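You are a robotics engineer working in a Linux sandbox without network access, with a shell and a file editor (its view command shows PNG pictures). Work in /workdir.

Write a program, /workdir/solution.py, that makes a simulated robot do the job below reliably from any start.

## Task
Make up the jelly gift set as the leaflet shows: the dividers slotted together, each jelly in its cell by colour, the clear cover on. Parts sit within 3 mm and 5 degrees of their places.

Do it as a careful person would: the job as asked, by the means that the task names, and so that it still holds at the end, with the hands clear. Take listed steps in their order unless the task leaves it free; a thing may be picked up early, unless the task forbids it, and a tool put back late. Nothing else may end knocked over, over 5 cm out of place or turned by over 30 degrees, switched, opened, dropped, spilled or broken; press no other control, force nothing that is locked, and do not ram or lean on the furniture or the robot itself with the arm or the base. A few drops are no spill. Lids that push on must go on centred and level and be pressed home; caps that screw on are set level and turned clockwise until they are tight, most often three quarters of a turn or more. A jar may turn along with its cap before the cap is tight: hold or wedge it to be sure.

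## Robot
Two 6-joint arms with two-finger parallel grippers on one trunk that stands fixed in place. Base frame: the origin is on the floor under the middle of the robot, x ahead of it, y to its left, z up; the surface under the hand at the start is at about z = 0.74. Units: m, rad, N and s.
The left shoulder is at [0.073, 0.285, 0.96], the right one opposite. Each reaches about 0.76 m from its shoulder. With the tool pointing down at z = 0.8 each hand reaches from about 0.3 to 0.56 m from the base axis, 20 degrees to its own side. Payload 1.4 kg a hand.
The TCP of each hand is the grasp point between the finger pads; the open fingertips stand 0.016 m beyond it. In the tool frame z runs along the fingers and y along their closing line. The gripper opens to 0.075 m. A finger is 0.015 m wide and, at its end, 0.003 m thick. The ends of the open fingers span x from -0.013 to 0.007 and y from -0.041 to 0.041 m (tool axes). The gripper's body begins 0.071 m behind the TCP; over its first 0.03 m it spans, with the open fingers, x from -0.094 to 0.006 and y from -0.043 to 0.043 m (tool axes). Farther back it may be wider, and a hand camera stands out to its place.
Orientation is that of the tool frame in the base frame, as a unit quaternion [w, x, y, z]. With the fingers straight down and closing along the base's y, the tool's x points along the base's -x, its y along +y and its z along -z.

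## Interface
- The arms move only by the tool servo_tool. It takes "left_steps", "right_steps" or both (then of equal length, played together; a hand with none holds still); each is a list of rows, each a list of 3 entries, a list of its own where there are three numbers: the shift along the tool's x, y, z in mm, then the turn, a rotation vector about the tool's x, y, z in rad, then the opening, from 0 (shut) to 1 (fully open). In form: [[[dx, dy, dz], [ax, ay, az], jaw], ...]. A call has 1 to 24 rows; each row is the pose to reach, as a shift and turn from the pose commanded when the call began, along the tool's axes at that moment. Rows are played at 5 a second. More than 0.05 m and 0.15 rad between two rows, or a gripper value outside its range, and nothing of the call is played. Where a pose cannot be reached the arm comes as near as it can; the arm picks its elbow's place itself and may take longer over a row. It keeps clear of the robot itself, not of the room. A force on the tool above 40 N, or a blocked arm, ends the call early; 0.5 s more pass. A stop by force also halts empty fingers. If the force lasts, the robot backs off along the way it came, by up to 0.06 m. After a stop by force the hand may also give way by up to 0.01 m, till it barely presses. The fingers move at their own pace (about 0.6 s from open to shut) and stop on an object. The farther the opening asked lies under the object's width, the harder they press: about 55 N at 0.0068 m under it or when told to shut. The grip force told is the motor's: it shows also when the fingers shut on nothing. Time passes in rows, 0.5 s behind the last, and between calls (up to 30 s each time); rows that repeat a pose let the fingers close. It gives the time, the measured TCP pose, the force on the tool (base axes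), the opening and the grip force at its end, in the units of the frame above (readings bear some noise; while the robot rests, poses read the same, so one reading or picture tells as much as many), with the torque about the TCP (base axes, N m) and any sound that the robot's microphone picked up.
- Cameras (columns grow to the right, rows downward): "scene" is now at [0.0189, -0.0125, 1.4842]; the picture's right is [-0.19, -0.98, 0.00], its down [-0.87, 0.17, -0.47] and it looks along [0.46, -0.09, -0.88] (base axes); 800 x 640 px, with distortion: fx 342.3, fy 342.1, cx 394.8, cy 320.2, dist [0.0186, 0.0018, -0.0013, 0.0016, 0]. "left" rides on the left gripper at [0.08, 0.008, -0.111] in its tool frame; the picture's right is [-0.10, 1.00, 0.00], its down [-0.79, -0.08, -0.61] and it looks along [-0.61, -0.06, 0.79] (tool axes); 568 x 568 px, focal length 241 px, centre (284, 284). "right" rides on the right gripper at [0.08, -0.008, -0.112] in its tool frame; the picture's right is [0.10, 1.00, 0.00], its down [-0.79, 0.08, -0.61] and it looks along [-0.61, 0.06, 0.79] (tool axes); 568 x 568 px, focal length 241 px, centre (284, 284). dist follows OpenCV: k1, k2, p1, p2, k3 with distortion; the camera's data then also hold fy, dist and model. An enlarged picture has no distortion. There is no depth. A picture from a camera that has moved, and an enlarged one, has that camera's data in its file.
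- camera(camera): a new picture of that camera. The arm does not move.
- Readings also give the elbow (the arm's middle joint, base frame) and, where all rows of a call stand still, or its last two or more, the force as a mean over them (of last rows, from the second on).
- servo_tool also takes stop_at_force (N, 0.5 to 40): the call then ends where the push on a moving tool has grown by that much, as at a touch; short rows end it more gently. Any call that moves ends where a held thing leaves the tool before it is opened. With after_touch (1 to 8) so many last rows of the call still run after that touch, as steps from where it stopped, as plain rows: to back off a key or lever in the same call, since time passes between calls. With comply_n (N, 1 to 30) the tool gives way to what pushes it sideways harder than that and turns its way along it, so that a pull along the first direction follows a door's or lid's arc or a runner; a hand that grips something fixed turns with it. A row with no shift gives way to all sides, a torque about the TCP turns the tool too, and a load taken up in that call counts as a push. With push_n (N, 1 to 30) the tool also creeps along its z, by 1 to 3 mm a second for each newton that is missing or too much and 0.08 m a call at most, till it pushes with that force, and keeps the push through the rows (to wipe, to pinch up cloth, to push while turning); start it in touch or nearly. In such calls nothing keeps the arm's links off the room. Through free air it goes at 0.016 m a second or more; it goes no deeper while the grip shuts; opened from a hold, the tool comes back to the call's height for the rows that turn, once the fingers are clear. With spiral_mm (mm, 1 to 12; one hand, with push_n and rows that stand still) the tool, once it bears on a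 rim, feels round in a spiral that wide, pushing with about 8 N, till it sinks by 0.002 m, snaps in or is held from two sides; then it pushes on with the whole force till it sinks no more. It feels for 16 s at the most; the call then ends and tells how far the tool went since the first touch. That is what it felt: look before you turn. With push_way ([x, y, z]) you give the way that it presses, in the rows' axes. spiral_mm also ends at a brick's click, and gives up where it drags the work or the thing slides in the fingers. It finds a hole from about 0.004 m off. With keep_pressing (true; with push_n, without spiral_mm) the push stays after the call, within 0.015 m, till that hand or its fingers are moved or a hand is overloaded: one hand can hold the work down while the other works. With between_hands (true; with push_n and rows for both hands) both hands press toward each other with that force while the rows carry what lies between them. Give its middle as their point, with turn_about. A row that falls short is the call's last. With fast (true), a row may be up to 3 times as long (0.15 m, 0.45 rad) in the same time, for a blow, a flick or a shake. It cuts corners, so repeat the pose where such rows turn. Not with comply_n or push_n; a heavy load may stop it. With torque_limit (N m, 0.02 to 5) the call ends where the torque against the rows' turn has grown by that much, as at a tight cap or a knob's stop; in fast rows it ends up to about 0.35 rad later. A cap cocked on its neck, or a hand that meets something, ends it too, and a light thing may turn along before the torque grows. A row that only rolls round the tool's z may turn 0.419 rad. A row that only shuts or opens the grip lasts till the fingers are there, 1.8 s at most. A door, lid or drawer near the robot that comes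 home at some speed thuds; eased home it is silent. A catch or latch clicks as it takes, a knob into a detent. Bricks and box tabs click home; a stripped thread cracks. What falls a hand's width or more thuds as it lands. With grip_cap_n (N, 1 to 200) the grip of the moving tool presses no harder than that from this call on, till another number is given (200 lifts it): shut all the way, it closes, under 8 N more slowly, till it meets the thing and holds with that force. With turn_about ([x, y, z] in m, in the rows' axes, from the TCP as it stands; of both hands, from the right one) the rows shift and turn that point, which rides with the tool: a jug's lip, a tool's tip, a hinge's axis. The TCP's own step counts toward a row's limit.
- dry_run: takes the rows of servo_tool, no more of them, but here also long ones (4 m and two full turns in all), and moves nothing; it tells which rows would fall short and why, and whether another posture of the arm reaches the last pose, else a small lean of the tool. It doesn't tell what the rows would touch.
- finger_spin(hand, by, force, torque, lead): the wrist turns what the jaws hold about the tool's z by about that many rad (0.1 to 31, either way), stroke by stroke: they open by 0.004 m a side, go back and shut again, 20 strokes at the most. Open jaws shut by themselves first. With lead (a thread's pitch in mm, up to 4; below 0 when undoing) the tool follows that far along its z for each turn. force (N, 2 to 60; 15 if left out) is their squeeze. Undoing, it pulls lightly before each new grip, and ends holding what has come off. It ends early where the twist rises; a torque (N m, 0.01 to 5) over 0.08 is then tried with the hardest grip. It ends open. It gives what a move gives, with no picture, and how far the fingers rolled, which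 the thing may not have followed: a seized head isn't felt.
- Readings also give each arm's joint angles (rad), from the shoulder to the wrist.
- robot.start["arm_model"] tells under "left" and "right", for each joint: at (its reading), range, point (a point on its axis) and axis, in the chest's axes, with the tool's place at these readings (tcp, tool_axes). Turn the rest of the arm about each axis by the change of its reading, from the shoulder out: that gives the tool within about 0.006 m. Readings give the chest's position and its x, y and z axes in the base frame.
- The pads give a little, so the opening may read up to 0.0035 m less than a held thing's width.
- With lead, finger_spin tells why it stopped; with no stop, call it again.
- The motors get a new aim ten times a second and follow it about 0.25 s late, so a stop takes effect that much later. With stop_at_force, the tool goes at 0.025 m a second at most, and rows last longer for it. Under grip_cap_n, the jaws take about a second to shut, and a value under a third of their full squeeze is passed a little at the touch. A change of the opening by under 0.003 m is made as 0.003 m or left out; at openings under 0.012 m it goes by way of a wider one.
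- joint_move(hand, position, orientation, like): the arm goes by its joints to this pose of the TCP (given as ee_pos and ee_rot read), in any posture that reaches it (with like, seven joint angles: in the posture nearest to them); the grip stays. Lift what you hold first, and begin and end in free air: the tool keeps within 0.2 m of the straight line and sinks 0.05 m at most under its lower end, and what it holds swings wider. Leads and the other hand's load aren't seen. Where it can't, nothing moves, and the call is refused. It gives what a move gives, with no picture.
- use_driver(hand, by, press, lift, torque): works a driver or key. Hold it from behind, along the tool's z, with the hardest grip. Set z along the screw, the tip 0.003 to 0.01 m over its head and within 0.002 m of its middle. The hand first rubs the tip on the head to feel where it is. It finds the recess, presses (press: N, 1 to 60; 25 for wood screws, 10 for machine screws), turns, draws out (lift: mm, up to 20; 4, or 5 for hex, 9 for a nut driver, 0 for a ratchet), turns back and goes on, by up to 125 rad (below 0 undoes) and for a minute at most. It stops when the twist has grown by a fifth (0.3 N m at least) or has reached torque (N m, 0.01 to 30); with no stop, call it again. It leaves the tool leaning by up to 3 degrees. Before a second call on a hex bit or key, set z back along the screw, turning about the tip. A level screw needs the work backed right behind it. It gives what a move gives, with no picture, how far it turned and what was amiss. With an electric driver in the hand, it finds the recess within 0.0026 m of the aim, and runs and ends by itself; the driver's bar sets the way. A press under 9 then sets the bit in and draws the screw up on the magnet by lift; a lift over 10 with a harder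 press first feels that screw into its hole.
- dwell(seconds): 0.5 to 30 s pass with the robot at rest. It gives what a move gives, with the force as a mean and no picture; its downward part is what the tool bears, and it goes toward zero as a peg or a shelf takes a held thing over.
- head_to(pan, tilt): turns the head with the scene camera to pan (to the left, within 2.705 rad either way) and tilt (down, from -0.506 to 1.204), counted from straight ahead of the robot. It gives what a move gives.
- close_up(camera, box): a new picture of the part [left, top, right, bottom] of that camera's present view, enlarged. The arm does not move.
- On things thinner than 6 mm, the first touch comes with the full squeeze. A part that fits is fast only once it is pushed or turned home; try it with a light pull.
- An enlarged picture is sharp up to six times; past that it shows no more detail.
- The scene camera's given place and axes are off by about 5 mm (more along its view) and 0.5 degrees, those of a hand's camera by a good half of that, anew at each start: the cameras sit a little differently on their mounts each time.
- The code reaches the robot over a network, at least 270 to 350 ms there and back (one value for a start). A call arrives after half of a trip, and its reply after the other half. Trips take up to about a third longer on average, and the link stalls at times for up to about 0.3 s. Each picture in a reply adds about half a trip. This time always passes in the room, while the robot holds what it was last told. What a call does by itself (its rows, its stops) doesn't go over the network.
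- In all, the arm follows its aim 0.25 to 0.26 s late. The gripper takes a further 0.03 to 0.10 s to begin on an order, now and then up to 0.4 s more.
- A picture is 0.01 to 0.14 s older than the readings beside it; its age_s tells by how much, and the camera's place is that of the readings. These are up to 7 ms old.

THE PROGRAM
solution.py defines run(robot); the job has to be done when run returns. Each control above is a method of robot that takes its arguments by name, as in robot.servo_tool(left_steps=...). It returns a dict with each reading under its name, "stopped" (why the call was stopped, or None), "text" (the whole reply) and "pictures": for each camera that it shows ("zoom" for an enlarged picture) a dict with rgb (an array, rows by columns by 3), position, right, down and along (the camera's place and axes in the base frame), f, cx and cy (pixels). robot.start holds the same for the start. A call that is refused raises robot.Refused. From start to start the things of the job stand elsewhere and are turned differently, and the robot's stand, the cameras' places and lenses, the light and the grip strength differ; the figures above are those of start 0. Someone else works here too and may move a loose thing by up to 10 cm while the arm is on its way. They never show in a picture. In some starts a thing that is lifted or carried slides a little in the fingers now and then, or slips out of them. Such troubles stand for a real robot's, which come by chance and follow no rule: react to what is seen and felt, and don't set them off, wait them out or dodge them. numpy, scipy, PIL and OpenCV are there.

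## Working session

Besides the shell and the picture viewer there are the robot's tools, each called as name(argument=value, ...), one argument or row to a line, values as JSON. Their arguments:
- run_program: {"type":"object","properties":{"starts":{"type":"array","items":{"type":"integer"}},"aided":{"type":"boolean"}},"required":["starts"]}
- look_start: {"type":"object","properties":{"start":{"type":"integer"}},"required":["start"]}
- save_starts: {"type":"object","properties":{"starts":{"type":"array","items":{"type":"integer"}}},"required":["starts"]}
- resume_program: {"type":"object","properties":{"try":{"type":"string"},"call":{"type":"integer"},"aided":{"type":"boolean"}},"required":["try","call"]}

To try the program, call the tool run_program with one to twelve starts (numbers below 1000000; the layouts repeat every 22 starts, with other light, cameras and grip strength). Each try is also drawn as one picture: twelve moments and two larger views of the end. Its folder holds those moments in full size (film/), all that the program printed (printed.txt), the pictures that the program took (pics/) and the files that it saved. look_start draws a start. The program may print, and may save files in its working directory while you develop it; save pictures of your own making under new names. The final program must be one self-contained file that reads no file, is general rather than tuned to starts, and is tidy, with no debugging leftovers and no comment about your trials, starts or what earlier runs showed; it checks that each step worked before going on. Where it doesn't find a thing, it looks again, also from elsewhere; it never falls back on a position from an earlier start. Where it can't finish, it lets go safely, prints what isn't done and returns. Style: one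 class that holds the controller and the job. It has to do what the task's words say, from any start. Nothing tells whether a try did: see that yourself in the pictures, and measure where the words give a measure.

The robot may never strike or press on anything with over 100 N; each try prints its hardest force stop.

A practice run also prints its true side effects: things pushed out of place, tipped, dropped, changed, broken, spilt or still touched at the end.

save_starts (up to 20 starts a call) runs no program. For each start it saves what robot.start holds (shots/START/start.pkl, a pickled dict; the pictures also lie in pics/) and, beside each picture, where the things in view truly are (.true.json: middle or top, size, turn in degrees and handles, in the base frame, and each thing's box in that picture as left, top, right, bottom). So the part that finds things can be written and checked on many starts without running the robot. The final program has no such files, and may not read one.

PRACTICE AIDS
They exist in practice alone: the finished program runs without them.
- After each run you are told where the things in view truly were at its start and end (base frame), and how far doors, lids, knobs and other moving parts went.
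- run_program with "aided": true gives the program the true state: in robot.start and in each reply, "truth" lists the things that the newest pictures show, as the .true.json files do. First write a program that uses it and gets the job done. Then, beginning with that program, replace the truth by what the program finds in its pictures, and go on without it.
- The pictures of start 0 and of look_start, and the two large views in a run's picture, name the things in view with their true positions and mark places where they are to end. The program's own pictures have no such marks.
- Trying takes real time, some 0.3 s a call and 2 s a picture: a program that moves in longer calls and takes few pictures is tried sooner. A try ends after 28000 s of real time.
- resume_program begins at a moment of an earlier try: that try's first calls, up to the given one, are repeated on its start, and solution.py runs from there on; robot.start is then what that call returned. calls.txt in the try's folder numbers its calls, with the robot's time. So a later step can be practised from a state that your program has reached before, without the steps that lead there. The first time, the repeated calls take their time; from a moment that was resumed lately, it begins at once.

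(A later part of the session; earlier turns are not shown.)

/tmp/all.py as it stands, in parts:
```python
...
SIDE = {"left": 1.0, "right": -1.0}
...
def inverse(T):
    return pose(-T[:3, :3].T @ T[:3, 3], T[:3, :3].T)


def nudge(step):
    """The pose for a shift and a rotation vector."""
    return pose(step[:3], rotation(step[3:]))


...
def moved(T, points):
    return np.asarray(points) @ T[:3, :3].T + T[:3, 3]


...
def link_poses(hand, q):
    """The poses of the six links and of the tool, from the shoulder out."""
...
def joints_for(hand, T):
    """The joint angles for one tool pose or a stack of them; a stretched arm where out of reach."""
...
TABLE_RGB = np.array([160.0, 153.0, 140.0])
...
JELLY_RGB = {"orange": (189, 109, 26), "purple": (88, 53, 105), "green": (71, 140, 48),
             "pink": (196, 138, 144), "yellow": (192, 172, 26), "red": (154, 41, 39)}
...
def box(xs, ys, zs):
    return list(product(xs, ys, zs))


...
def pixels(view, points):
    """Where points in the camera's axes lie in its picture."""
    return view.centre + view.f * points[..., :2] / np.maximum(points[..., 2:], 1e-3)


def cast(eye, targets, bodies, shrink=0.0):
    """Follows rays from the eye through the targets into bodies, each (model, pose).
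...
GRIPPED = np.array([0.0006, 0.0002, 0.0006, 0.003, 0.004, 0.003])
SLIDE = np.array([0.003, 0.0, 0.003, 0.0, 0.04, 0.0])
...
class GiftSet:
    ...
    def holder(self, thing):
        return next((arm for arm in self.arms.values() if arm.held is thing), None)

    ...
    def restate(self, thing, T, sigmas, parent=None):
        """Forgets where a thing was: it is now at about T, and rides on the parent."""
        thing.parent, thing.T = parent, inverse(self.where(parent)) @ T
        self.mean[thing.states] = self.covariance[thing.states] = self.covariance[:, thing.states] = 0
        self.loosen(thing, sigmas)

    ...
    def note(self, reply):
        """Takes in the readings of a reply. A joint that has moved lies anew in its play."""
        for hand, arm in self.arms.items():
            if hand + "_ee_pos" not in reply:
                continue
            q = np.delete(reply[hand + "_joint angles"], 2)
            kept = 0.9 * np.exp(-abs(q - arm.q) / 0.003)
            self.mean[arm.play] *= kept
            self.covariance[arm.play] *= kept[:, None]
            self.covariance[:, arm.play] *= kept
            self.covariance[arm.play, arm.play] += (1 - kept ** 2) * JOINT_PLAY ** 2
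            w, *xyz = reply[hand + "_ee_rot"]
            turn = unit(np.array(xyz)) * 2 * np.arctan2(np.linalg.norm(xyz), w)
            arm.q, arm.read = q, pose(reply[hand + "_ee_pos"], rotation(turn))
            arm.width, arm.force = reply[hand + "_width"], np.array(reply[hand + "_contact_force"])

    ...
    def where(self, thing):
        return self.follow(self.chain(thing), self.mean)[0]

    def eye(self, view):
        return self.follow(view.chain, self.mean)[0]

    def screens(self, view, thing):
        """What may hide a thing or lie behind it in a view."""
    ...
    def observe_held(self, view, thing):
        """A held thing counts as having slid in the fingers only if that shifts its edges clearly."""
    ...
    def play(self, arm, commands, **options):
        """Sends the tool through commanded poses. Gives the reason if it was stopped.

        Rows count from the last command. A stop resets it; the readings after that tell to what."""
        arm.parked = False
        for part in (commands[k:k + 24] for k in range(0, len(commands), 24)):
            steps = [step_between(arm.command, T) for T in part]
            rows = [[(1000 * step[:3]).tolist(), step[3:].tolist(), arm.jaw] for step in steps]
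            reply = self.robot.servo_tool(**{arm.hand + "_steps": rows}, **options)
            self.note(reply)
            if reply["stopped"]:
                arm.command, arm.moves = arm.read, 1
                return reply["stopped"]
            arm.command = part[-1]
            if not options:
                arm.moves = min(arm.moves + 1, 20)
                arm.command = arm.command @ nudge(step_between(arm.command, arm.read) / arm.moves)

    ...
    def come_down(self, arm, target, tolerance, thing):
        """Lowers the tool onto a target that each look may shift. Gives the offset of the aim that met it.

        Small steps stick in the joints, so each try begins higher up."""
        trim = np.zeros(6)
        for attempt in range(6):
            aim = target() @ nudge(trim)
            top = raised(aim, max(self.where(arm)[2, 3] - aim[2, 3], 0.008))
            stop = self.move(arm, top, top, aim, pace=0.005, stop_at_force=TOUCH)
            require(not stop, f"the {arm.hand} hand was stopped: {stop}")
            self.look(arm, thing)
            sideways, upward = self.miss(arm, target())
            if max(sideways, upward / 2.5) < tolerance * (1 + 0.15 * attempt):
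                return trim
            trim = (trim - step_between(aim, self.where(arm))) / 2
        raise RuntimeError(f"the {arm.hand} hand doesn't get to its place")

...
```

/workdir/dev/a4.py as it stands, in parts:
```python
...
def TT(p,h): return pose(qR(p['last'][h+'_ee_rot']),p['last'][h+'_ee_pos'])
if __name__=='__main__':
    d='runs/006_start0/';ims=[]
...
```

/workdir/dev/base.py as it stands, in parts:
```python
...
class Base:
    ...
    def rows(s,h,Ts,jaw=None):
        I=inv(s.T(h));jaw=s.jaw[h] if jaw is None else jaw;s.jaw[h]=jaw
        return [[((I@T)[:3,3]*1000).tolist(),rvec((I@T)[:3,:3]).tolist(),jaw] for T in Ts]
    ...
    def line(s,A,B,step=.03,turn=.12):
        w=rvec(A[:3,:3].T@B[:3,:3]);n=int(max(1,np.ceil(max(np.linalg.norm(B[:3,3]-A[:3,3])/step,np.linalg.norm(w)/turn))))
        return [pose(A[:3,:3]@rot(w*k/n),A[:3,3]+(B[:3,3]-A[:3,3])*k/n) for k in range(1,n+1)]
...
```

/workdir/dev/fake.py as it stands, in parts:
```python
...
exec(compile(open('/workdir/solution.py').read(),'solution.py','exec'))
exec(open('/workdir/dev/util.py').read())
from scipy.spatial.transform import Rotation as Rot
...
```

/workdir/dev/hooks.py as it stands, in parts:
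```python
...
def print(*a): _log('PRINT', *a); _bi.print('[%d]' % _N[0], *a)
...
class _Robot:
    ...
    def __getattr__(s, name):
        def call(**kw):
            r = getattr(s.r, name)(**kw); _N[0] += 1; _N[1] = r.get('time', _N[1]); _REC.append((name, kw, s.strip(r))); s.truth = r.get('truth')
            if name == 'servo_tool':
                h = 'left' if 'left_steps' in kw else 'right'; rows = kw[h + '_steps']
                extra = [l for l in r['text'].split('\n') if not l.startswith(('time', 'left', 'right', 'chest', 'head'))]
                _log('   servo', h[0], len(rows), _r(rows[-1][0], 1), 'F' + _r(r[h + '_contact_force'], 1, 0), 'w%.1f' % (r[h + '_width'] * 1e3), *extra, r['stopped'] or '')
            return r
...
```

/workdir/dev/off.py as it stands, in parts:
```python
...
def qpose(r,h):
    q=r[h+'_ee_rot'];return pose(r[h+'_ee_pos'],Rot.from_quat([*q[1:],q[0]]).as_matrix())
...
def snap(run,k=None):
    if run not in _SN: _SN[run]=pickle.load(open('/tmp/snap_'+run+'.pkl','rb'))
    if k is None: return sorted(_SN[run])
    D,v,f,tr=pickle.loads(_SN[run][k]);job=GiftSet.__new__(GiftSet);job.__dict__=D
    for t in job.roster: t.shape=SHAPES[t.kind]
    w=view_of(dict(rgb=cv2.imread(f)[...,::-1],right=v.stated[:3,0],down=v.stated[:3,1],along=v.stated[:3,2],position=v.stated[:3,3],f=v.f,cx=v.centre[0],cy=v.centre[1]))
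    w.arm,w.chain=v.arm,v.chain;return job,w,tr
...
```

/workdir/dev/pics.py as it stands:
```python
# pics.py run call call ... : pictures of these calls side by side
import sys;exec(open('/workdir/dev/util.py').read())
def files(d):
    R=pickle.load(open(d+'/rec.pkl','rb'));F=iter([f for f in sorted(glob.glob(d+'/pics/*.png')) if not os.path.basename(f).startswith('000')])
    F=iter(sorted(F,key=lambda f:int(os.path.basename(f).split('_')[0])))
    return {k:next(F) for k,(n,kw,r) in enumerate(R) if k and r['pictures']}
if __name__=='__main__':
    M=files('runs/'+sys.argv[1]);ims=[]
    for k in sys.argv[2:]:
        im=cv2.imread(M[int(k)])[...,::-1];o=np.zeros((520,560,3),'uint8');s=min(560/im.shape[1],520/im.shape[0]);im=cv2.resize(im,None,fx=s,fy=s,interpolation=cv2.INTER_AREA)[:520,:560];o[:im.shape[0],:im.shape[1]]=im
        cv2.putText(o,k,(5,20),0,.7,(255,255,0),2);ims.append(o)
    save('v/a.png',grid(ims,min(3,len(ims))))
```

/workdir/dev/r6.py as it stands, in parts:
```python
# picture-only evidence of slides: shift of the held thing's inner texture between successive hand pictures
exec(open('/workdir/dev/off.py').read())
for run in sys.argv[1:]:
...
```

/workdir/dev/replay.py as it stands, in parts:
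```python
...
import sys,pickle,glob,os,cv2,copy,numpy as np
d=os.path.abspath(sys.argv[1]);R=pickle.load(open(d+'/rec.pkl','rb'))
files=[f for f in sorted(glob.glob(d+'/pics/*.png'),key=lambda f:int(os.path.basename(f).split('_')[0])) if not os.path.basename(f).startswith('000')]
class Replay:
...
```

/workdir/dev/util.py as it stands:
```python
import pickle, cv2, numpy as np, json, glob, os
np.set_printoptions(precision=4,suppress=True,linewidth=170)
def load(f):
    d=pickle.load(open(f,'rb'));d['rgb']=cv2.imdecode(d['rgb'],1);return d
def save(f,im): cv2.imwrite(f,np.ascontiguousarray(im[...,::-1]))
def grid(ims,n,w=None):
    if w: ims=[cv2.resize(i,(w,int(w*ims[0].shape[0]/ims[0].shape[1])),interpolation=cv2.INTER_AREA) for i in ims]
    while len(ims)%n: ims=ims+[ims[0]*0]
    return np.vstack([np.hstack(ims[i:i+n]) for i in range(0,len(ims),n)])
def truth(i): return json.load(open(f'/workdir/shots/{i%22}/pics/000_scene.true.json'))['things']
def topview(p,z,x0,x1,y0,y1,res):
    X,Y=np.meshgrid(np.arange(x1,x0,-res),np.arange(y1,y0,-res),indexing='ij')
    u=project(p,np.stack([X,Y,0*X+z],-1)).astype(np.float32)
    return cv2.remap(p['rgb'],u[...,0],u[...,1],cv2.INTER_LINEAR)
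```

```bash
cd /workdir; cat > dev/L <<'EOF'
#!/bin/bash
# L run from to [grep]
r=$1; [[ $r == *_* ]] || r=015_start$r
awk -v a=$2 -v b=$3 '$1>=a && $1<=b' /workdir/runs/$r/log.txt | sed 's/^ *//; s/  */ /g; s/stopped in row \([0-9]*\) ([a-z ]*): \(.\{25\}\).*/STOP\1 \2/; s/inhand/ih/; s/est-true/et/' | cut -d' ' -f1,3- | grep -E "${4:-.}" | cut -c1-${W:-130}
EOF
chmod +x dev/L; dev/L 29 174 200 'WAY|miss|see'; echo; dev/L 32 246 266 'WAY|miss|servo'; echo; dev/L 35 140 166 'WAY|miss|servo'; echo; dev/L 27 31 36; grep -h "stopped" runs/015_start24/log.txt | cut -c1-220
```

```text
177 see l tr76 sh'83 sh'79 sh'65 lo'81 lo'73 or'95
179 see l tr75 co17 sh'83 sh'84 sh'67 lo'77 lo'83 or'6
180 see s tr67 sh'82 sh'49 sh'78 lo'80 lo'75
180 miss (1.3 0.9)
182 see l tr74 co4 sh'83 sh'87 sh'68 lo'79 lo'86 or*5
185 see l tr77 sh'89 sh'69 sh'59 lo'70 lo'60 or*60
187 see l tr43 sh'52 sh'93 sh'46 lo'74 lo'54 or*6
188 see s tr70 lora96 sh'86 sh'48 sh'86 lo'80 lo'80
188 miss (1.5 2.4) h6.1 ih (-2.4 -0.0 -1.7)(0.2 6.4 -0.0) et (-351.3 252.6 12.9) tilt 0.2/0
190 see l tr62 sh'61 sh'95 sh'47 lo'63 lo'46 or*7
190 miss (2.0 2.3) h6.1 ih (-2.4 -0.0 -1.7)(0.2 6.4 -0.0) et (-351.9 253.2 12.9) tilt 0.2/0
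192 see l tr61 sh'64 sh'92 sh'46 lo'67 lo'48 or*5
192 miss (1.7 2.3) h6.0 ih (-2.4 -0.0 -1.7)(0.2 6.4 -0.0) et (-351.4 253.9 12.8) tilt 0.4/0
194 see l tr62 sh'64 sh'92 sh'44 lo'74 lo'58 or*6
194 miss (1.8 2.3) h6.1 ih (-2.4 -0.0 -1.7)(0.2 6.4 -0.0) et (-351.5 253.8 13.0) tilt 0.2/0
196 see l tr65 sh'69 sh'94 sh'47 lo'75 lo'51 or*5
196 miss (1.7 2.3) h6.0 ih (-2.4 -0.0 -1.7)(0.2 6.4 -0.0) et (-351.1 254.1 12.9) tilt 0.3/0
198 see l tr60 sh'52 sh'93 sh'45 lo'70 lo'52 or*20
198 miss (0.3 2.9) h6.6 ih (-2.4 -0.0 -1.7)(0.2 6.4 -0.0) et (-350.1 253.3 13.6) tilt 0.2/0
200 see l tr41 sh'0 sh'0 sh'3 lo'55 lo'35 or*15

247 servo r 12 (23.5 1.2 32.9) F(-0 0 0) w55.8 
249 miss (1.1 3.2)
250 servo r 1 (0.0 0.0 0.0) F(-0 0 2) w43.8 
252 servo r 7 (-37.2 0.1 -51.6) F(-0 -0 -2) w43.8 
253 servo r 11 (114.4 203.2 -78.0) F(3 2 -1) w43.8 
255 servo r 14 (29.3 -1.3 41.4) F(-0 0 -0) w43.8 
256 miss (0.4 2.5) h6.4 ih (2.3 -0.0 1.5)(-0.2 0.2 -0.2) et (1.3 -1.1 0.5) tilt 0.1/0
257 servo r 7 (1.1 -0.4 1.1) F(-1 -0 0) w43.8 
258 miss (1.4 0.2) h4.0 ih (2.3 -0.0 1.5)(-0.2 0.2 -0.2) et (1.2 -0.6 0.2) tilt 0.1/0
259 servo r 7 (-0.2 1.6 0.5) F(-1 -1 0) w43.8 
260 miss (1.3 1.0) h2.9 ih (2.3 -0.0 1.5)(-0.2 0.2 -0.2) et (1.2 -0.6 0.0) tilt 0.1/0
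261 servo r 7 (-1.1 1.9 -0.1) F(-0 -1 1) w43.8 
262 miss (1.6 0.2) h3.8 ih (2.3 -0.0 1.5)(-0.2 0.2 -0.2) et (0.6 -1.3 -0.1) tilt 0.2/0
263 servo r 7 (0.3 -0.8 -0.4) F(1 0 -0) w43.8 
264 miss (1.7 0.9) h4.8 ih (2.3 -0.0 1.5)(-0.2 0.2 -0.2) et (0.7 -0.8 -0.1) tilt 0.2/0
265 servo r 7 (0.4 -0.9 0.3) F(0 -1 1) w43.8 
266 miss (1.9 0.4) h4.3 ih (2.3 -0.0 1.5)(-0.2 0.2 -0.2) et (1.3 -0.6 0.4) tilt 0.1/0

140 WAY short left cost 2.2 tilt 40 from (419 194 776) to (632 -5 746) 
141 servo l 18 (175.0 96.3 -57.1) F(4 0 -0) w17.0 
143 servo l 12 (25.8 -2.1 29.8) F(-0 -0 1) w17.0 
144 miss (1.8 2.6)
145 servo l 1 (0.0 0.0 0.0) F(-2 -0 1) w2.2 
147 servo l 5 (-24.9 0.1 -30.7) F(0 -0 -1) w2.2 
148 servo l 24 (-193.3 161.3 139.0) F(1 -1 1) w2.2 
149 servo l 4 (11.6 -0.3 13.8) F(-6 4 -0) w2.2 
151 servo l 7 (8.5 -0.4 9.9) F(7 -3 -0) w2.2 
152 miss (1.4 4.4) h26.5 ih (-2.2 0.0 -2.0)(-0.1 0.6 -0.0) et (-0.6 -0.7 0.6) tilt 0.1/0
153 servo l 8 (-2.5 1.1 -1.5) F(1 -1 0) w2.2 
154 miss (1.0 0.2) h30.7 ih (-2.2 0.0 -2.1)(-0.1 0.6 -0.0) et (0.3 -1.3 0.8) tilt 0.1/0
155 servo l 6 (8.1 -0.1 9.6) F(-1 1 3) w2.2 
156 miss (1.1 26.7) h24.8 ih (-2.2 0.0 -2.2)(-0.0 0.6 -0.0) et (0.1 -0.3 -0.1) tilt 1.2/2
157 servo l 4 (-17.2 -0.4 -14.4) F(-2 1 -1) w2.2 
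158 servo l 4 (-0.3 -0.0 -0.8) F(0 0 2) w2.2 
160 servo l 7 (7.9 -1.6 10.0) F(-1 1 0) w2.2 
161 miss (1.3 3.1) h27.9 ih (-2.1 0.1 -2.3)(-0.0 0.6 -0.0) et (0.4 -1.0 0.0) tilt 0.2/0
162 servo l 7 (-1.5 1.0 -0.7) F(0 -1 -1) w2.2 
163 miss (1.1 2.4) h28.6 ih (-2.1 0.1 -2.3)(-0.0 0.7 -0.0) et (-0.5 -0.8 0.7) tilt 0.2/0
164 servo l 5 (7.6 0.8 9.2) F(0 -0 2) w2.2 
165 miss (8.0 28.9) h24.9 ih (-4.3 0.0 -2.2)(-0.1 -0.8 -0.0) et (-0.5 5.9 1.0) tilt 2.7/2
166 servo l 4 (-17.7 -0.1 -14.1) F(5 -3 -1) w2.2 

31 servo r 8 (-24.5 -1.9 -36.1) F(2 0 -0) w18.6 
32 see r tr65 lora22 lo49 pu97 pi92
32 FIT 
32 WAY long right cost 0.7 tilt 15 from (316 -128 778) to (509 -69 746) 
33 servo r 21 (97.7 52.0 -33.1) F(1 -0 -0) w18.6 
34 see r tr63 lora69 lo85 lo83
35 servo r 12 (9.5 3.6 38.5) F(0 1 7) w18.6 STOP12 the force on the tool cha
35 PRINT the right hand was stopped: STOP12 the force on the tool cha
36 servo r 8 (-10.8 -3.8 -38.7) F(1 -0 1) w18.6 
135  278s    servo l 8 (-14.6 -1.6 -37.7) F(2 -1 -0) w14.1 stops so far: 1, the hardest at 40 N stopped in row 8 (left hand): the force on the tool passed its limit at 40 N (the readings are from after the stop); the com
```

```bash
cd /workdir; dev/L 24 126 140; echo; dev/L 27 19 33; rm -f v/a.png; python3 dev/pics.py 015_start24 132 136 137; cp v/a.png v/b.png;  python3 dev/pics.py 015_start27 32 34 38; python3 -c "
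import cv2,numpy as np;cv2.imwrite('v/a.png',np.vstack([cv2.imread('v/b.png'),cv2.imread('v/a.png')]))"
```

```text
126 servo l 7 (1.3 -2.6 -1.2) F(5 -5 0) w2.2 
127 see l tr78 co69 sh'78 sh*62 lo'82 lo'88
127 miss (1.7 0.9) h31.1 ih (3.7 0.0 -2.4)(0.0 -2.7 -0.1) et (0.9 -3.3 2.9) tilt 0.6/1
128 servo l 6 (5.5 -0.6 11.8) F(-3 3 1) w2.2 
129 see l tr60 co66 sh'74 sh*32 lo'15 lo'60
129 miss (2.1 20.2) h19.4 ih (3.7 0.0 -2.4)(0.0 -2.7 -0.1) et (-0.3 -1.9 2.2) tilt 0.7/2
130 servo l 8 (5.2 0.8 19.9) F(3 -1 4) w2.2 
131 see l tr80 co43 sh'84 sh*33 lo'81 lo'85
131 miss (3.4 3.3) h2.8 ih (3.7 0.0 -2.4)(0.0 -2.7 -0.1) et (0.2 -3.3 2.7) tilt 0.6/0
132 servo l 4 (-0.2 -0.4 5.8) F(-8 5 8) w2.2 
133 see l tr83 co27 sh'83 sh*31 lo'77 lo'87
133 miss (3.2 2.3) h1.9 ih (3.7 0.0 -2.4)(0.0 -2.7 -0.1) et (0.2 -4.1 2.2) tilt 0.4/0
134 servo l 1 (0.0 0.0 0.0) F(-5 6 1) w14.1 
135 servo l 8 (-14.6 -1.6 -37.7) F(2 -1 -0) w14.1 stops so far: 1, the hardest at 40 N STOP8 the force on the tool pas
136 see l tr2 co6 sh'4 sh'0 lo'1 lo'4
137 see s tr1 lora96 sh'0 lo'1 lo'0
137 FIT sh 0.00(-0.0 0.0 -0.0)0.0 et (0.0 1.0 0.0) tilt 0.0/0
137 WAY short right cost 1.5 tilt 40 from (320 254 776) to (511 -76 746) 
138 servo l 24 (115.7 493.4 -264.3) F(3 1 1) w14.1 stops so far: 1, the hardest at 40 N 
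139 servo l 5 (21.3 19.2 15.6) F(1 0 1) w14.1 stops so far: 1, the hardest at 40 N 
140 servo r 24 (296.5 552.8 94.1) F(-6 -3 -1) w17.0 stops so far: 1, the hardest at 40 N 

19 see r tr60 lo57
20 tips 0.66
20 WAY tray right cost 0.5 tilt 10 from (453 -185 776) to (492 -96 740) TABLE
21 servo r 12 (32.1 -52.3 64.2) F(-3 -0 -0) w21.6 
22 see r tr67 pi93
23 servo r 12 (9.2 -1.6 39.2) F(-1 0 0) w21.6 
24 see r tr66 pu93 pi96
24 miss (1.9 8.7)
25 servo r 8 (-0.1 0.5 -4.9) F(-1 -1 1) w21.6 
26 see r tr64 pu95 pi96
26 miss (2.2 2.2)
27 servo r 1 (0.0 0.0 0.0) F(1 -1 2) w6.6 
28 see r tr*75 pu95 pi96
29 servo r 9 (46.5 17.4 -3.2) F(4 -1 13) w6.6 
30 servo r 1 (0.0 0.0 0.0) F(-1 1 1) w18.6 
31 servo r 8 (-24.5 -1.9 -36.1) F(2 0 -0) w18.6 
32 see r tr65 lora22 lo49 pu97 pi92
32 FIT 
32 WAY long right cost 0.7 tilt 15 from (316 -128 778) to (509 -69 746) 
33 servo r 21 (97.7 52.0 -33.1) F(1 -0 -0) w18.6 Traceback (most recent call last):
  File "/workdir/dev/pics.py", line 10, in <module>
    im=cv2.imread(M[int(k)])[...,::-1];o=np.zeros((520,560,3),'uint8');s=min(560/im.shape[1],520/im.shape[0]);im=cv2.resize(im,None,fx=s,fy=s,interpolation=cv2.INTER_AREA)[:520,:560];o[:im.shape[0],:im.shape[1]]=im
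                  ~^^^^^^^^
KeyError: 132
cp: cannot stat 'v/a.png': No such file or directory
Traceback (most recent call last):
  File "/workdir/dev/pics.py", line 10, in <module>
    im=cv2.imread(M[int(k)])[...,::-1];o=np.zeros((520,560,3),'uint8');s=min(560/im.shape[1],520/im.shape[0]);im=cv2.resize(im,None,fx=s,fy=s,interpolation=cv2.INTER_AREA)[:520,:560];o[:im.shape[0],:im.shape[1]]=im
                  ~^^^^^^^^
KeyError: 38
[ WARN:0@0.043] global loadsave.cpp:275 findDecoder imread_('v/a.png'): can't open/read file: check file path/integrity
Traceback (most recent call last):
  File "<string>", line 2, in <module>
    import cv2,numpy as np;cv2.imwrite('v/a.png',np.vstack([cv2.imread('v/b.png'),cv2.imread('v/a.png')]))
                                                 ~~~~~~~~~^^^^^^^^^^^^^^^^^^^^^^^^^^^^^^^^^^^^^^^^^^^^^^^
ValueError: all the input arrays must have same number of dimensions, but the array at index 0 has 3 dimension(s) and the array at index 1 has 2 dimension(s)
```

```bash
cd /workdir; cat > dev/pics.py <<'EOF'
# pics.py run:call ... : pictures of these calls side by side (env Z = size)
import sys,os;exec(open('/workdir/dev/util.py').read())
def files(d):
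    R=pickle.load(open(d+'/rec.pkl','rb'));F=iter([f for f in sorted(glob.glob(d+'/pics/*.png')) if not os.path.basename(f).startswith('000')])
    F=iter(sorted(F,key=lambda f:int(os.path.basename(f).split('_')[0])))
    return {k:next(F) for k,(n,kw,r) in enumerate(R) if k and r['pictures']}
if __name__=='__main__':
    ims=[];Z=int(os.environ.get('Z',480))
    for a in sys.argv[1:]:
        run,k=a.split(':');M=files('runs/'+(run if '_' in run else os.environ.get('R','015')+'_start'+run));k=min(M,key=lambda j:abs(j-int(k)-.1))
        im=cv2.imread(M[k])[...,::-1];o=np.zeros((Z,Z,3),'uint8');s=min(Z/im.shape[1],Z/im.shape[0]);im=cv2.resize(im,None,fx=s,fy=s,interpolation=cv2.INTER_AREA)[:Z,:Z];o[:im.shape[0],:im.shape[1]]=im
        cv2.putText(o,run[-2:]+':%d'%k,(5,20),0,.7,(255,255,0),2);ims.append(o)
    save('v/a.png',grid(ims,min(int(os.environ.get('C',3)),len(ims))))
EOF
rm -f v/a.png; python3 dev/pics.py 24:133 24:136 24:137 27:32 27:34 27:42
```

```text
(no output)
```

View /workdir/v/a.png

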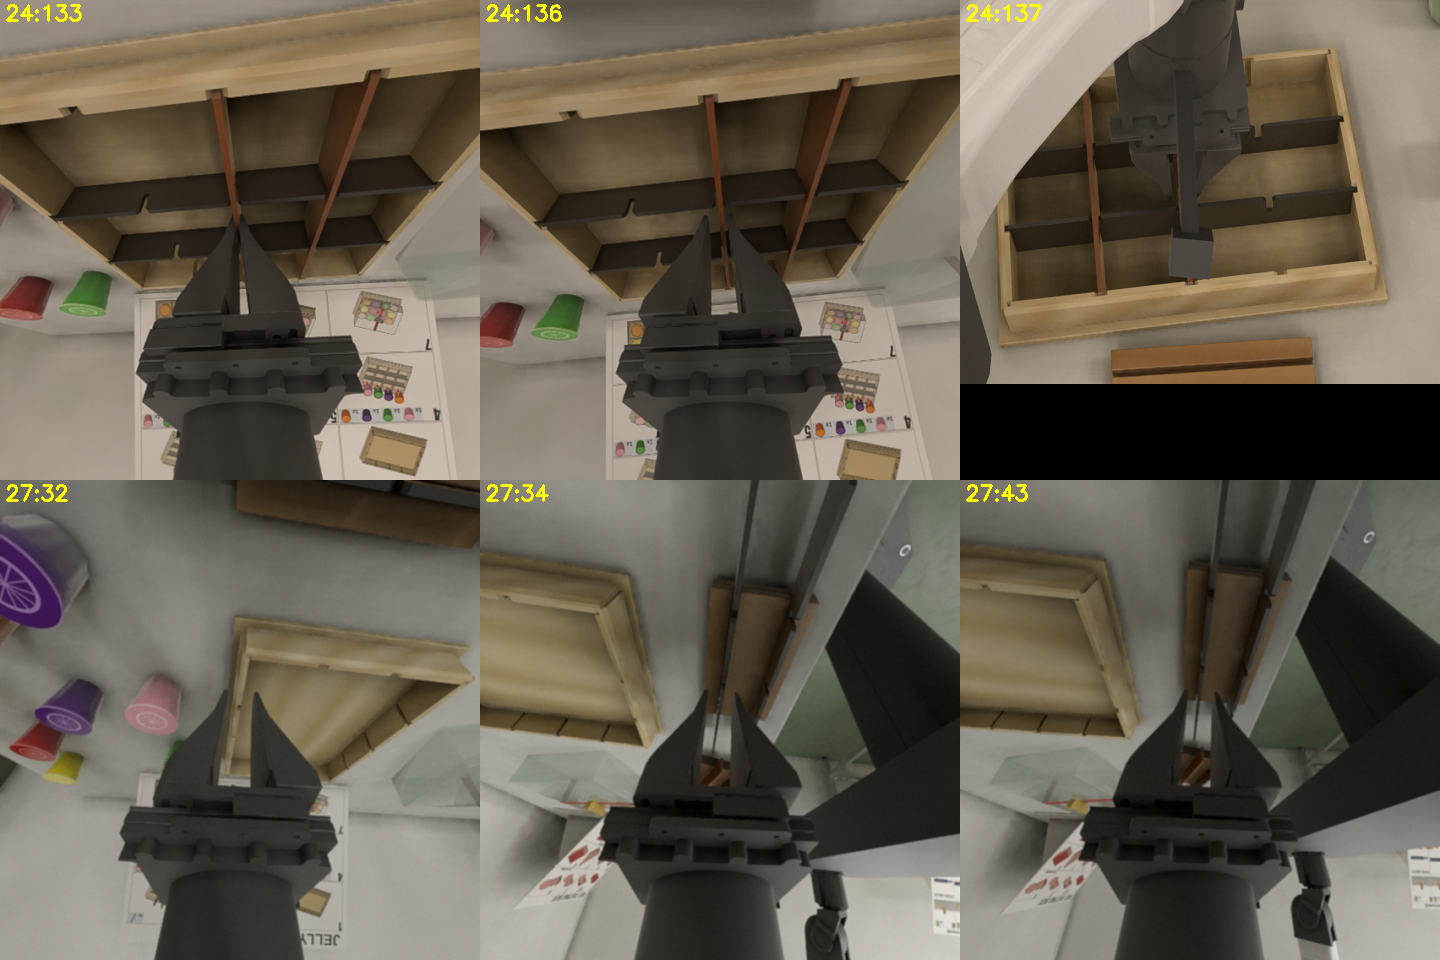

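```bash
cd /workdir; cat > dev/r7.py <<'EOF'
# joint residuals (read - commanded) after free moves
exec(open('/workdir/dev/off.py').read())
D=[]
for d in sorted(glob.glob('runs/'+sys.argv[1]+'_*')):
    R=pickle.load(open(d+'/rec.pkl','rb'));cmd={h:qpose(R[0][2],h) for h in SIDE};bad={h:0 for h in SIDE};hist={h:[joints_for(h,cmd[h])] for h in SIDE}
    for k,(n,kw,r) in enumerate(R):
        if n!='servo_tool': continue
        h='left' if 'left_steps' in kw else 'right';rows=kw[h+'_steps']
        P=[cmd[h]@nudge(np.r_[np.array(a)/1e3,b]) for a,b,_ in rows];cmd[h]=P[-1];hist[h]+=list(joints_for(h,np.array(P)))
        if r['stopped']: bad[h]=1
        if bad[h]: continue
        qr=joints_for(h,qpose(r,h));still=len(rows)>2 and rows[-1][:2]==rows[-2][:2]
        D.append(dict(run=d[-2:],k=k,h=h,q=hist[h][-1],r=qr-hist[h][-1],hist=np.array(hist[h][-60:]),still=still,n=len(rows),F=r[h+'_contact_force'],e=(qpose(r,h)-cmd[h])[:3,3],w=r[h+'_width'],slow='stop_at_force' in kw))
pickle.dump(D,open('/tmp/res.pkl','wb'));print(len(D))
import matplotlib;matplotlib.use('Agg');import matplotlib.pyplot as plt
f,ax=plt.subplots(2,6,figsize=(17,6.5));S=[d for d in D if d['still']]
def state(H,w):
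    s=np.zeros(6)
    for dq in np.diff(H,axis=0): s=np.clip(s+dq,-w,w)
    return s
for j in range(6):
    ax[0,j].scatter([state(d['hist'],.02)[j]+np.random.randn()*.0005 for d in S],[d['r'][j] for d in S],s=3,c=[d['slow'] for d in S],cmap='coolwarm');ax[0,j].set_ylim(-.03,.03)
    ax[1,j].scatter([d['q'][1] for d in S],[d['r'][j] for d in S],s=3,c=[state(d['hist'],.01)[j] for d in S],cmap='coolwarm');ax[1,j].set_ylim(-.03,.03)
plt.tight_layout();plt.savefig('v/a.png',dpi=90)
EOF
rm -f v/a.png; python3 dev/r7.py 015
```

```text
1709Traceback (most recent call last):
  File "/workdir/dev/r7.py", line 15, in <module>
    import matplotlib;matplotlib.use('Agg');import matplotlib.pyplot as plt
    ^^^^^^^^^^^^^^^^^
ModuleNotFoundError: No module named 'matplotlib'
```

View /workdir/v/a.png

```text
The path /workdir/v/a.png does not exist. Please provide a valid path.
```

```bash
cd /workdir; sed -i '/^import matplotlib/,$d' dev/r7.py; cat > dev/r8.py <<'EOF'
exec(open('/workdir/dev/off.py').read())
D=pickle.load(open('/tmp/res.pkl','rb'));S=[d for d in D if d['still']]
def state(H,w):
    s=np.zeros(6)
    for dq in np.diff(H,axis=0): s=np.clip(s+dq,-w,w)
    return s
def plot(x,y,c,xl,yl,W=260,H=260):
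    im=np.full((H,W,3),255,'uint8');cv2.line(im,(0,H//2),(W,H//2),(200,200,200));cv2.rectangle(im,(0,0),(W-1,H-1),(0,0,0))
    for a,b,k in zip(x,y,c): cv2.circle(im,(int((a-xl[0])/(xl[1]-xl[0])*W),int(H/2-b/yl*H/2)),1,(int(255*k),0,int(255*(1-k))),-1)
    return im
r=np.array([d['r'] for d in S]);q=np.array([d['q'] for d in S]);s=np.array([state(d['hist'],.02) for d in S]);slow=[d['slow'] for d in S]
print(r.std(0).round(4),np.array([d['e'] for d in S]).std(0).round(4))
save('v/a.png',np.vstack([np.hstack([plot(s[:,j]+np.random.randn(len(s))*.001,r[:,j],slow,(-.025,.025),.02) for j in range(6)]),np.hstack([plot(q[:,1],r[:,j],s[:,j]*25+.5,(-.7,1.7),.02) for j in range(6)])]))
EOF
rm -f v/a.png; python3 dev/r8.py
```

```text
[0.0219 0.025  0.0402 0.0262 0.007  0.0201] [0.0065 0.0067 0.006 ]
```

View /workdir/v/a.png

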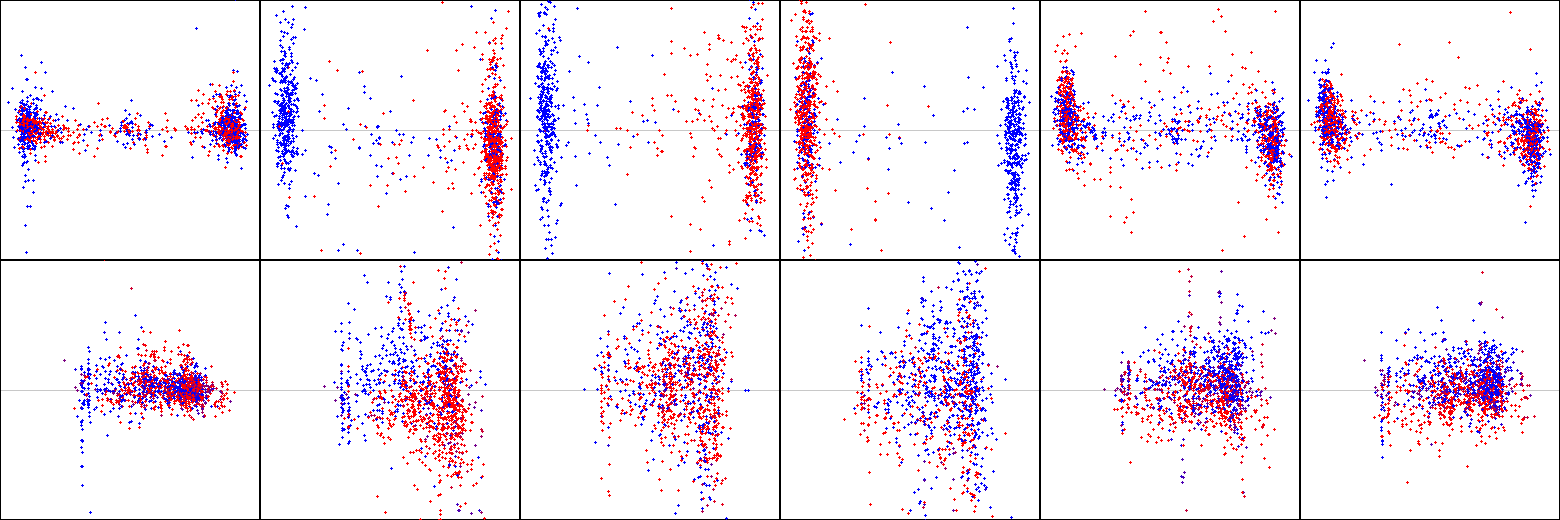

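```bash
cd /workdir; cat > dev/r9.py <<'EOF'
exec(open('/workdir/dev/r8.py').read().split("r=np.array")[0])
from scipy.optimize import least_squares
S=[d for d in S if d['n']>3]
for d in S: d['C']=link_poses(d['h'],d['q'])[-1];d['qr']=d['q']+d['r'];d['s']=state(d['hist'],.004)/.004
for it in range(2):
  for key in {(d['run'],d['h']) for d in S}:
    g=[d for d in S if (d['run'],d['h'])==key];C=np.array([d['C'] for d in g]);Q=np.array([d['qr']-d.get('m',0) for d in g])
    f=lambda x:(Q-joints_for(key[1],nudge(x)@C))
    x=least_squares(lambda x:f(x).ravel(),np.zeros(6),loss='cauchy',f_scale=.003).x
    for d,e in zip(g,f(x)): d['r']=e+d.get('m',0)
  r=np.array([d['r'] for d in S]);q=np.array([d['q'] for d in S]);s=np.array([d['s'] for d in S]);slow=np.array([d['slow'] for d in S])
  M=np.zeros_like(r)
  for j in range(6):
    X=np.c_[s[:,j],s[:,j]*slow,np.ones(len(s)),np.sin(q[:,1]),np.sin(q[:,1]+q[:,2])];b=least_squares(lambda b:X@b-r[:,j],np.zeros(5),loss='cauchy',f_scale=.002).x;M[:,j]=X@b
    if it: print(j,(b*1e3).round(1),'mad %.1f -> %.1f'%(np.median(abs(r[:,j]))*1480,np.median(abs(r[:,j]-M[:,j]))*1480))
  for d,m in zip(S,M): d['m']=m
for name,E in(('raw',r),('model',r-M)):
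    e=np.array([(link_poses(d['h'],d['q']+x)[-1]-d['C'])[:3,3] for d,x in zip(S,E)])*1e3
    for m in(0,1): print(name,m,(np.median(abs(e[slow==m]),0)*1.48).round(2),np.percentile(abs(e[slow==m]),90,0).round(1),np.median(e[slow==m],0).round(1))
s2=np.array([state(d['hist'],.02) for d in S])
save('v/a.png',np.vstack([np.hstack([plot(s2[:,j]+np.random.randn(len(s))*.001,r[:,j],slow,(-.025,.025),.02) for j in range(6)]),np.hstack([plot(q[:,2],r[:,j],s[:,j]*.5+.5,(.3,3),.02) for j in range(6)])]))
EOF
rm -f v/a.png; python3 dev/r9.py
```

```text
0 [-0.2 -0.1  0.1 -0.3  0.3] mad 1.5 -> 1.4
1 [-2.2 -0.7  0.9  0.8 -0.4] mad 4.9 -> 4.0
2 [-0.6 -0.5  0.6 -0.2  0.2] mad 6.6 -> 6.4
3 [-1.5 -1.3  0.   1.5 -1.7] mad 7.0 -> 6.6
4 [-1.7 -0.8  0.  -0.6  0.5] mad 3.2 -> 2.7
5 [-1.5 -0.2  0.5  0.7 -1.3] mad 2.9 -> 2.6
raw 0 [0.84 0.86 1.83] [1.8 1.5 2.8] [-0.1  0.1 -1. ]
raw 1 [0.93 0.84 1.34] [2.2 1.6 3.9] [-0.1 -0.   0.6]
model 0 [0.83 0.87 1.02] [1.7 1.4 1.9] [0.  0.1 0. ]
model 1 [0.87 0.73 1.14] [2.2 1.5 3.7] [ 0.   0.  -0.1]
```

View /workdir/v/a.png

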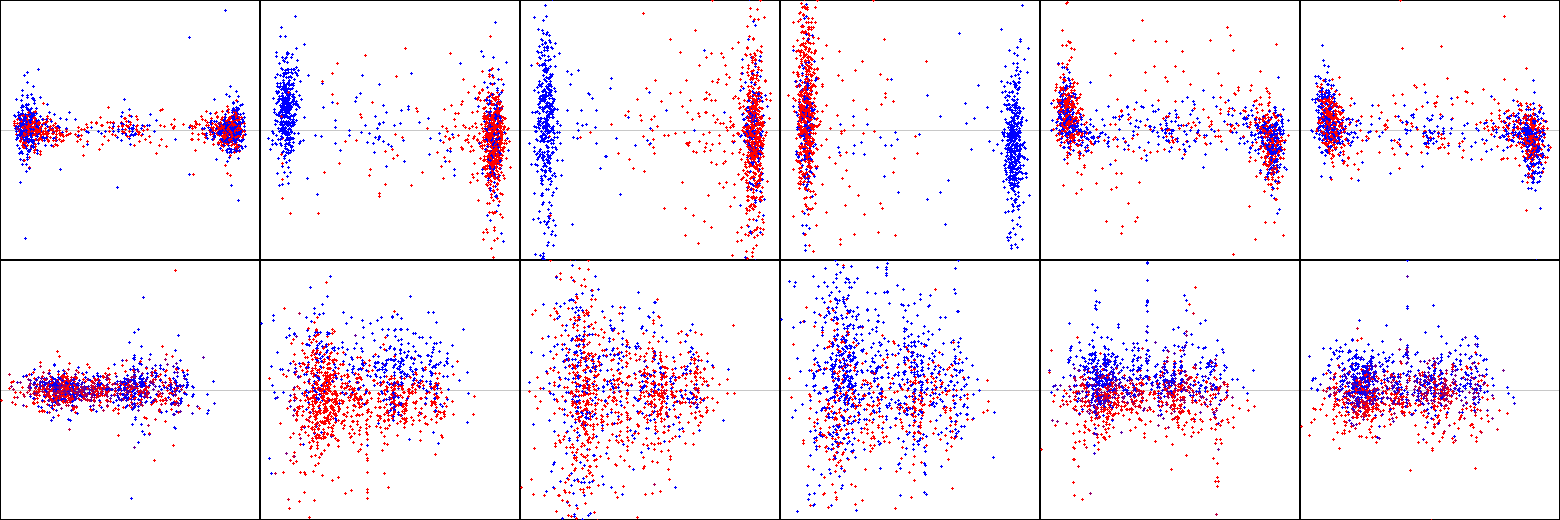

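```bash
cd /workdir; cat > dev/v6.py <<'EOF'
# mean picture of a jelly's silhouette in (r,z)
exec(open('/workdir/dev/off.py').read())
r,z=np.meshgrid(np.arange(10,27,.125)*1e-3,np.arange(48,-4,-.125)*1e-3);acc={}
for run in ['015_start34','015_start32','015_start24']:
  for k in snap(run):
    job,v,tr=snap(run,k)
    if not v.arm: continue
    C=job.eye(v)
    for t in job.things:
        if t.kind not in JELLY_RGB or t.parent is not None or (t.support or 0)<.9: continue
        T=job.where(t);e=moved(inverse(T),C[:3,3]);d=np.hypot(*e[:2])
        if not .11<d<.22 or e[2]-.044>d*.8: continue
        for sg in(-1,1):
            a=np.arctan2(e[1],e[0])+sg*np.arccos(np.clip((r-.093*(z-e[2]))/d,-1,1));P=moved(T,np.dstack([r*np.cos(a),r*np.sin(a),z]))
            B=job.screens(v,t);dep,col,_,_=cast(C[:3,3],P[::40,::30].reshape(-1,3),B)
            if not (col==TABLE_RGB).all(): continue
            px=pixels(v,moved(inverse(C),P)).astype('float32')
            if px.min()<2 or px.max()>565: continue
            acc.setdefault(t.kind,[]).append(cv2.remap(v.rgb,px,None,cv2.INTER_CUBIC))
ims=[]
for c,l in acc.items():
    im=np.mean(l,0).clip(0,255).astype('uint8');print(c,len(l),im[200,20],im[200,120])
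    for R in(15,20,25): im[::8,(R-10)*8]=0
    for Z in range(0,50,10): im[(48-Z)*8,::8]=0
    ims.append(cv2.resize(im,None,fx=1.5,fy=1.5))
save('v/a.png',np.hstack(ims))
EOF
rm -f v/a.png; python3 dev/v6.py
```

```text
purple 10 [86 62 90] [159 150 136]
pink 9 [164 111 111] [158 149 135]
yellow 32 [178 157  51] [166 160 144]
red 8 [139  59  55] [143 138 126]
green 19 [ 69 106  47] [149 142 125]
orange 8 [182 107  52] [160 152 136]
```

View /workdir/v/a.png

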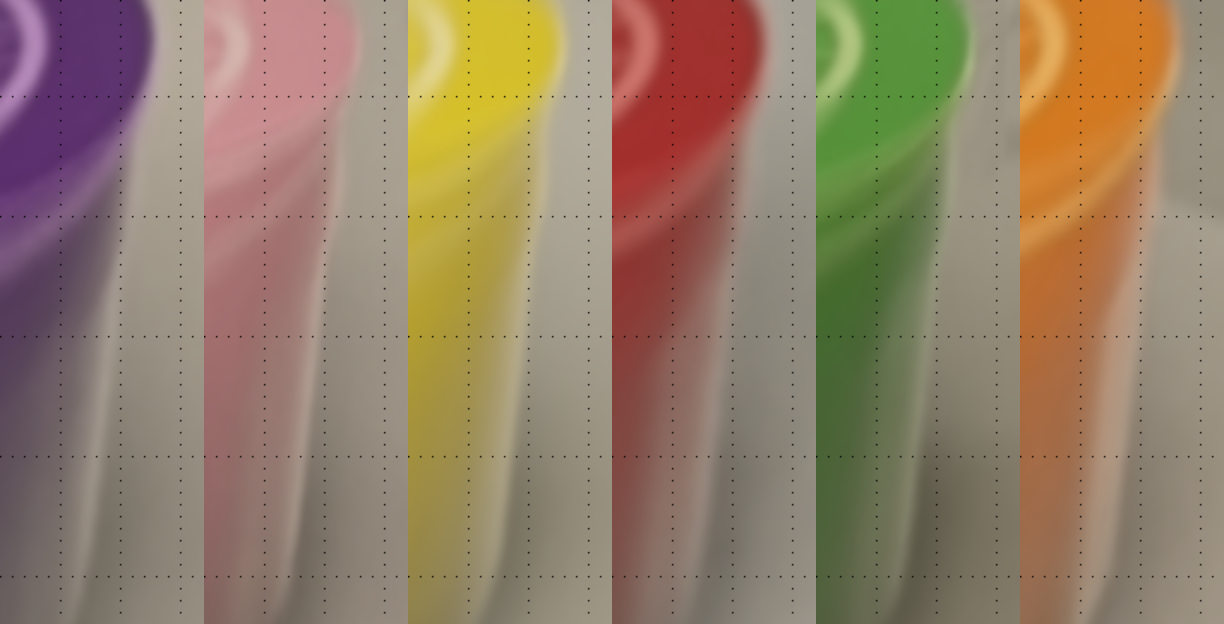

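```bash
cd /workdir; cat > dev/b1.py <<'EOF'
# benchmark of in-hand tracking in the own camera: error after a made-up slide, and without one
exec(open('/workdir/dev/off.py').read())
if len(sys.argv)>1: exec(sys.argv[1])
rng=np.random.default_rng(1);res={}
for run in ['015_start34','015_start32','015_start31','015_start33','015_start29','015_start27','015_start23','015_start24']:
  seen={};last=None
  for k in snap(run):
    job,v,tr=snap(run,k);t=job.load
    if not t: last=None
    if not t or not v.arm or t.kind=='tray': continue
    arm=job.holder(t)
    if last is None: last=0;T0=t.T.copy()
    last+=1
    if last not in(1,2,3): continue
    if t.kind in JELLY_RGB and last==3: continue
    m0,c0=job.mean.copy(),job.covariance.copy();tilt=np.degrees(np.arccos(-T0[2,2]))
    key=('jelly>33' if tilt>33 else 'jelly') if t.kind in JELLY_RGB else t.kind
    for slide in(0,1):
        job.mean,job.covariance=m0.copy(),c0.copy();d=rng.normal(size=6)*SLIDE*slide
        job.restate(t,job.where(arm)@nudge(d)@T0,GRIPPED,arm);s=job.observe_held(v,t) or 0
        P=box(*zip(t.shape.low,t.shape.high));e=moved(job.where(t),P)-moved(job.where(arm)@T0,P)
        res.setdefault((key,slide),[]).append((s,np.linalg.norm(e,axis=1).max()*1e3))
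for k in sorted(res):
    a=np.array(res[k]);print(k,len(a),'support',np.percentile(a[:,0],[10,50]).round(2),'err',np.percentile(a[:,1],[50,75,90,97]).round(1))
EOF
time python3 dev/b1.py
```

```text
('cover', 0) 6 support [0.57 0.72] err [ 5.8 11.1 11.6 11.9]
('cover', 1) 6 support [0.63 0.78] err [ 1.7  7.7 11.3 12.6]
('jelly', 0) 91 support [0.48 0.88] err [0.2 0.2 0.4 0.5]
('jelly', 1) 91 support [0.47 0.88] err [1.1 2.2 3.9 6.6]
('jelly>33', 0) 45 support [0.08 0.25] err [0.  0.3 0.3 8.2]
('jelly>33', 1) 45 support [0.08 0.21] err [ 4.3  7.5 10.5 12.3]
('long', 0) 48 support [0.6  0.89] err [0.3 0.4 0.5 0.5]
('long', 1) 48 support [0.47 0.84] err [ 4.5  6.8  8.5 10.5]
('short', 0) 66 support [0.56 0.69] err [0.4 0.6 1.4 2.3]
('short', 1) 66 support [0.49 0.65] err [ 3.   6.3  8.  11. ]
real	0m37.269s
user	0m36.238s
sys	0m1.444s
```

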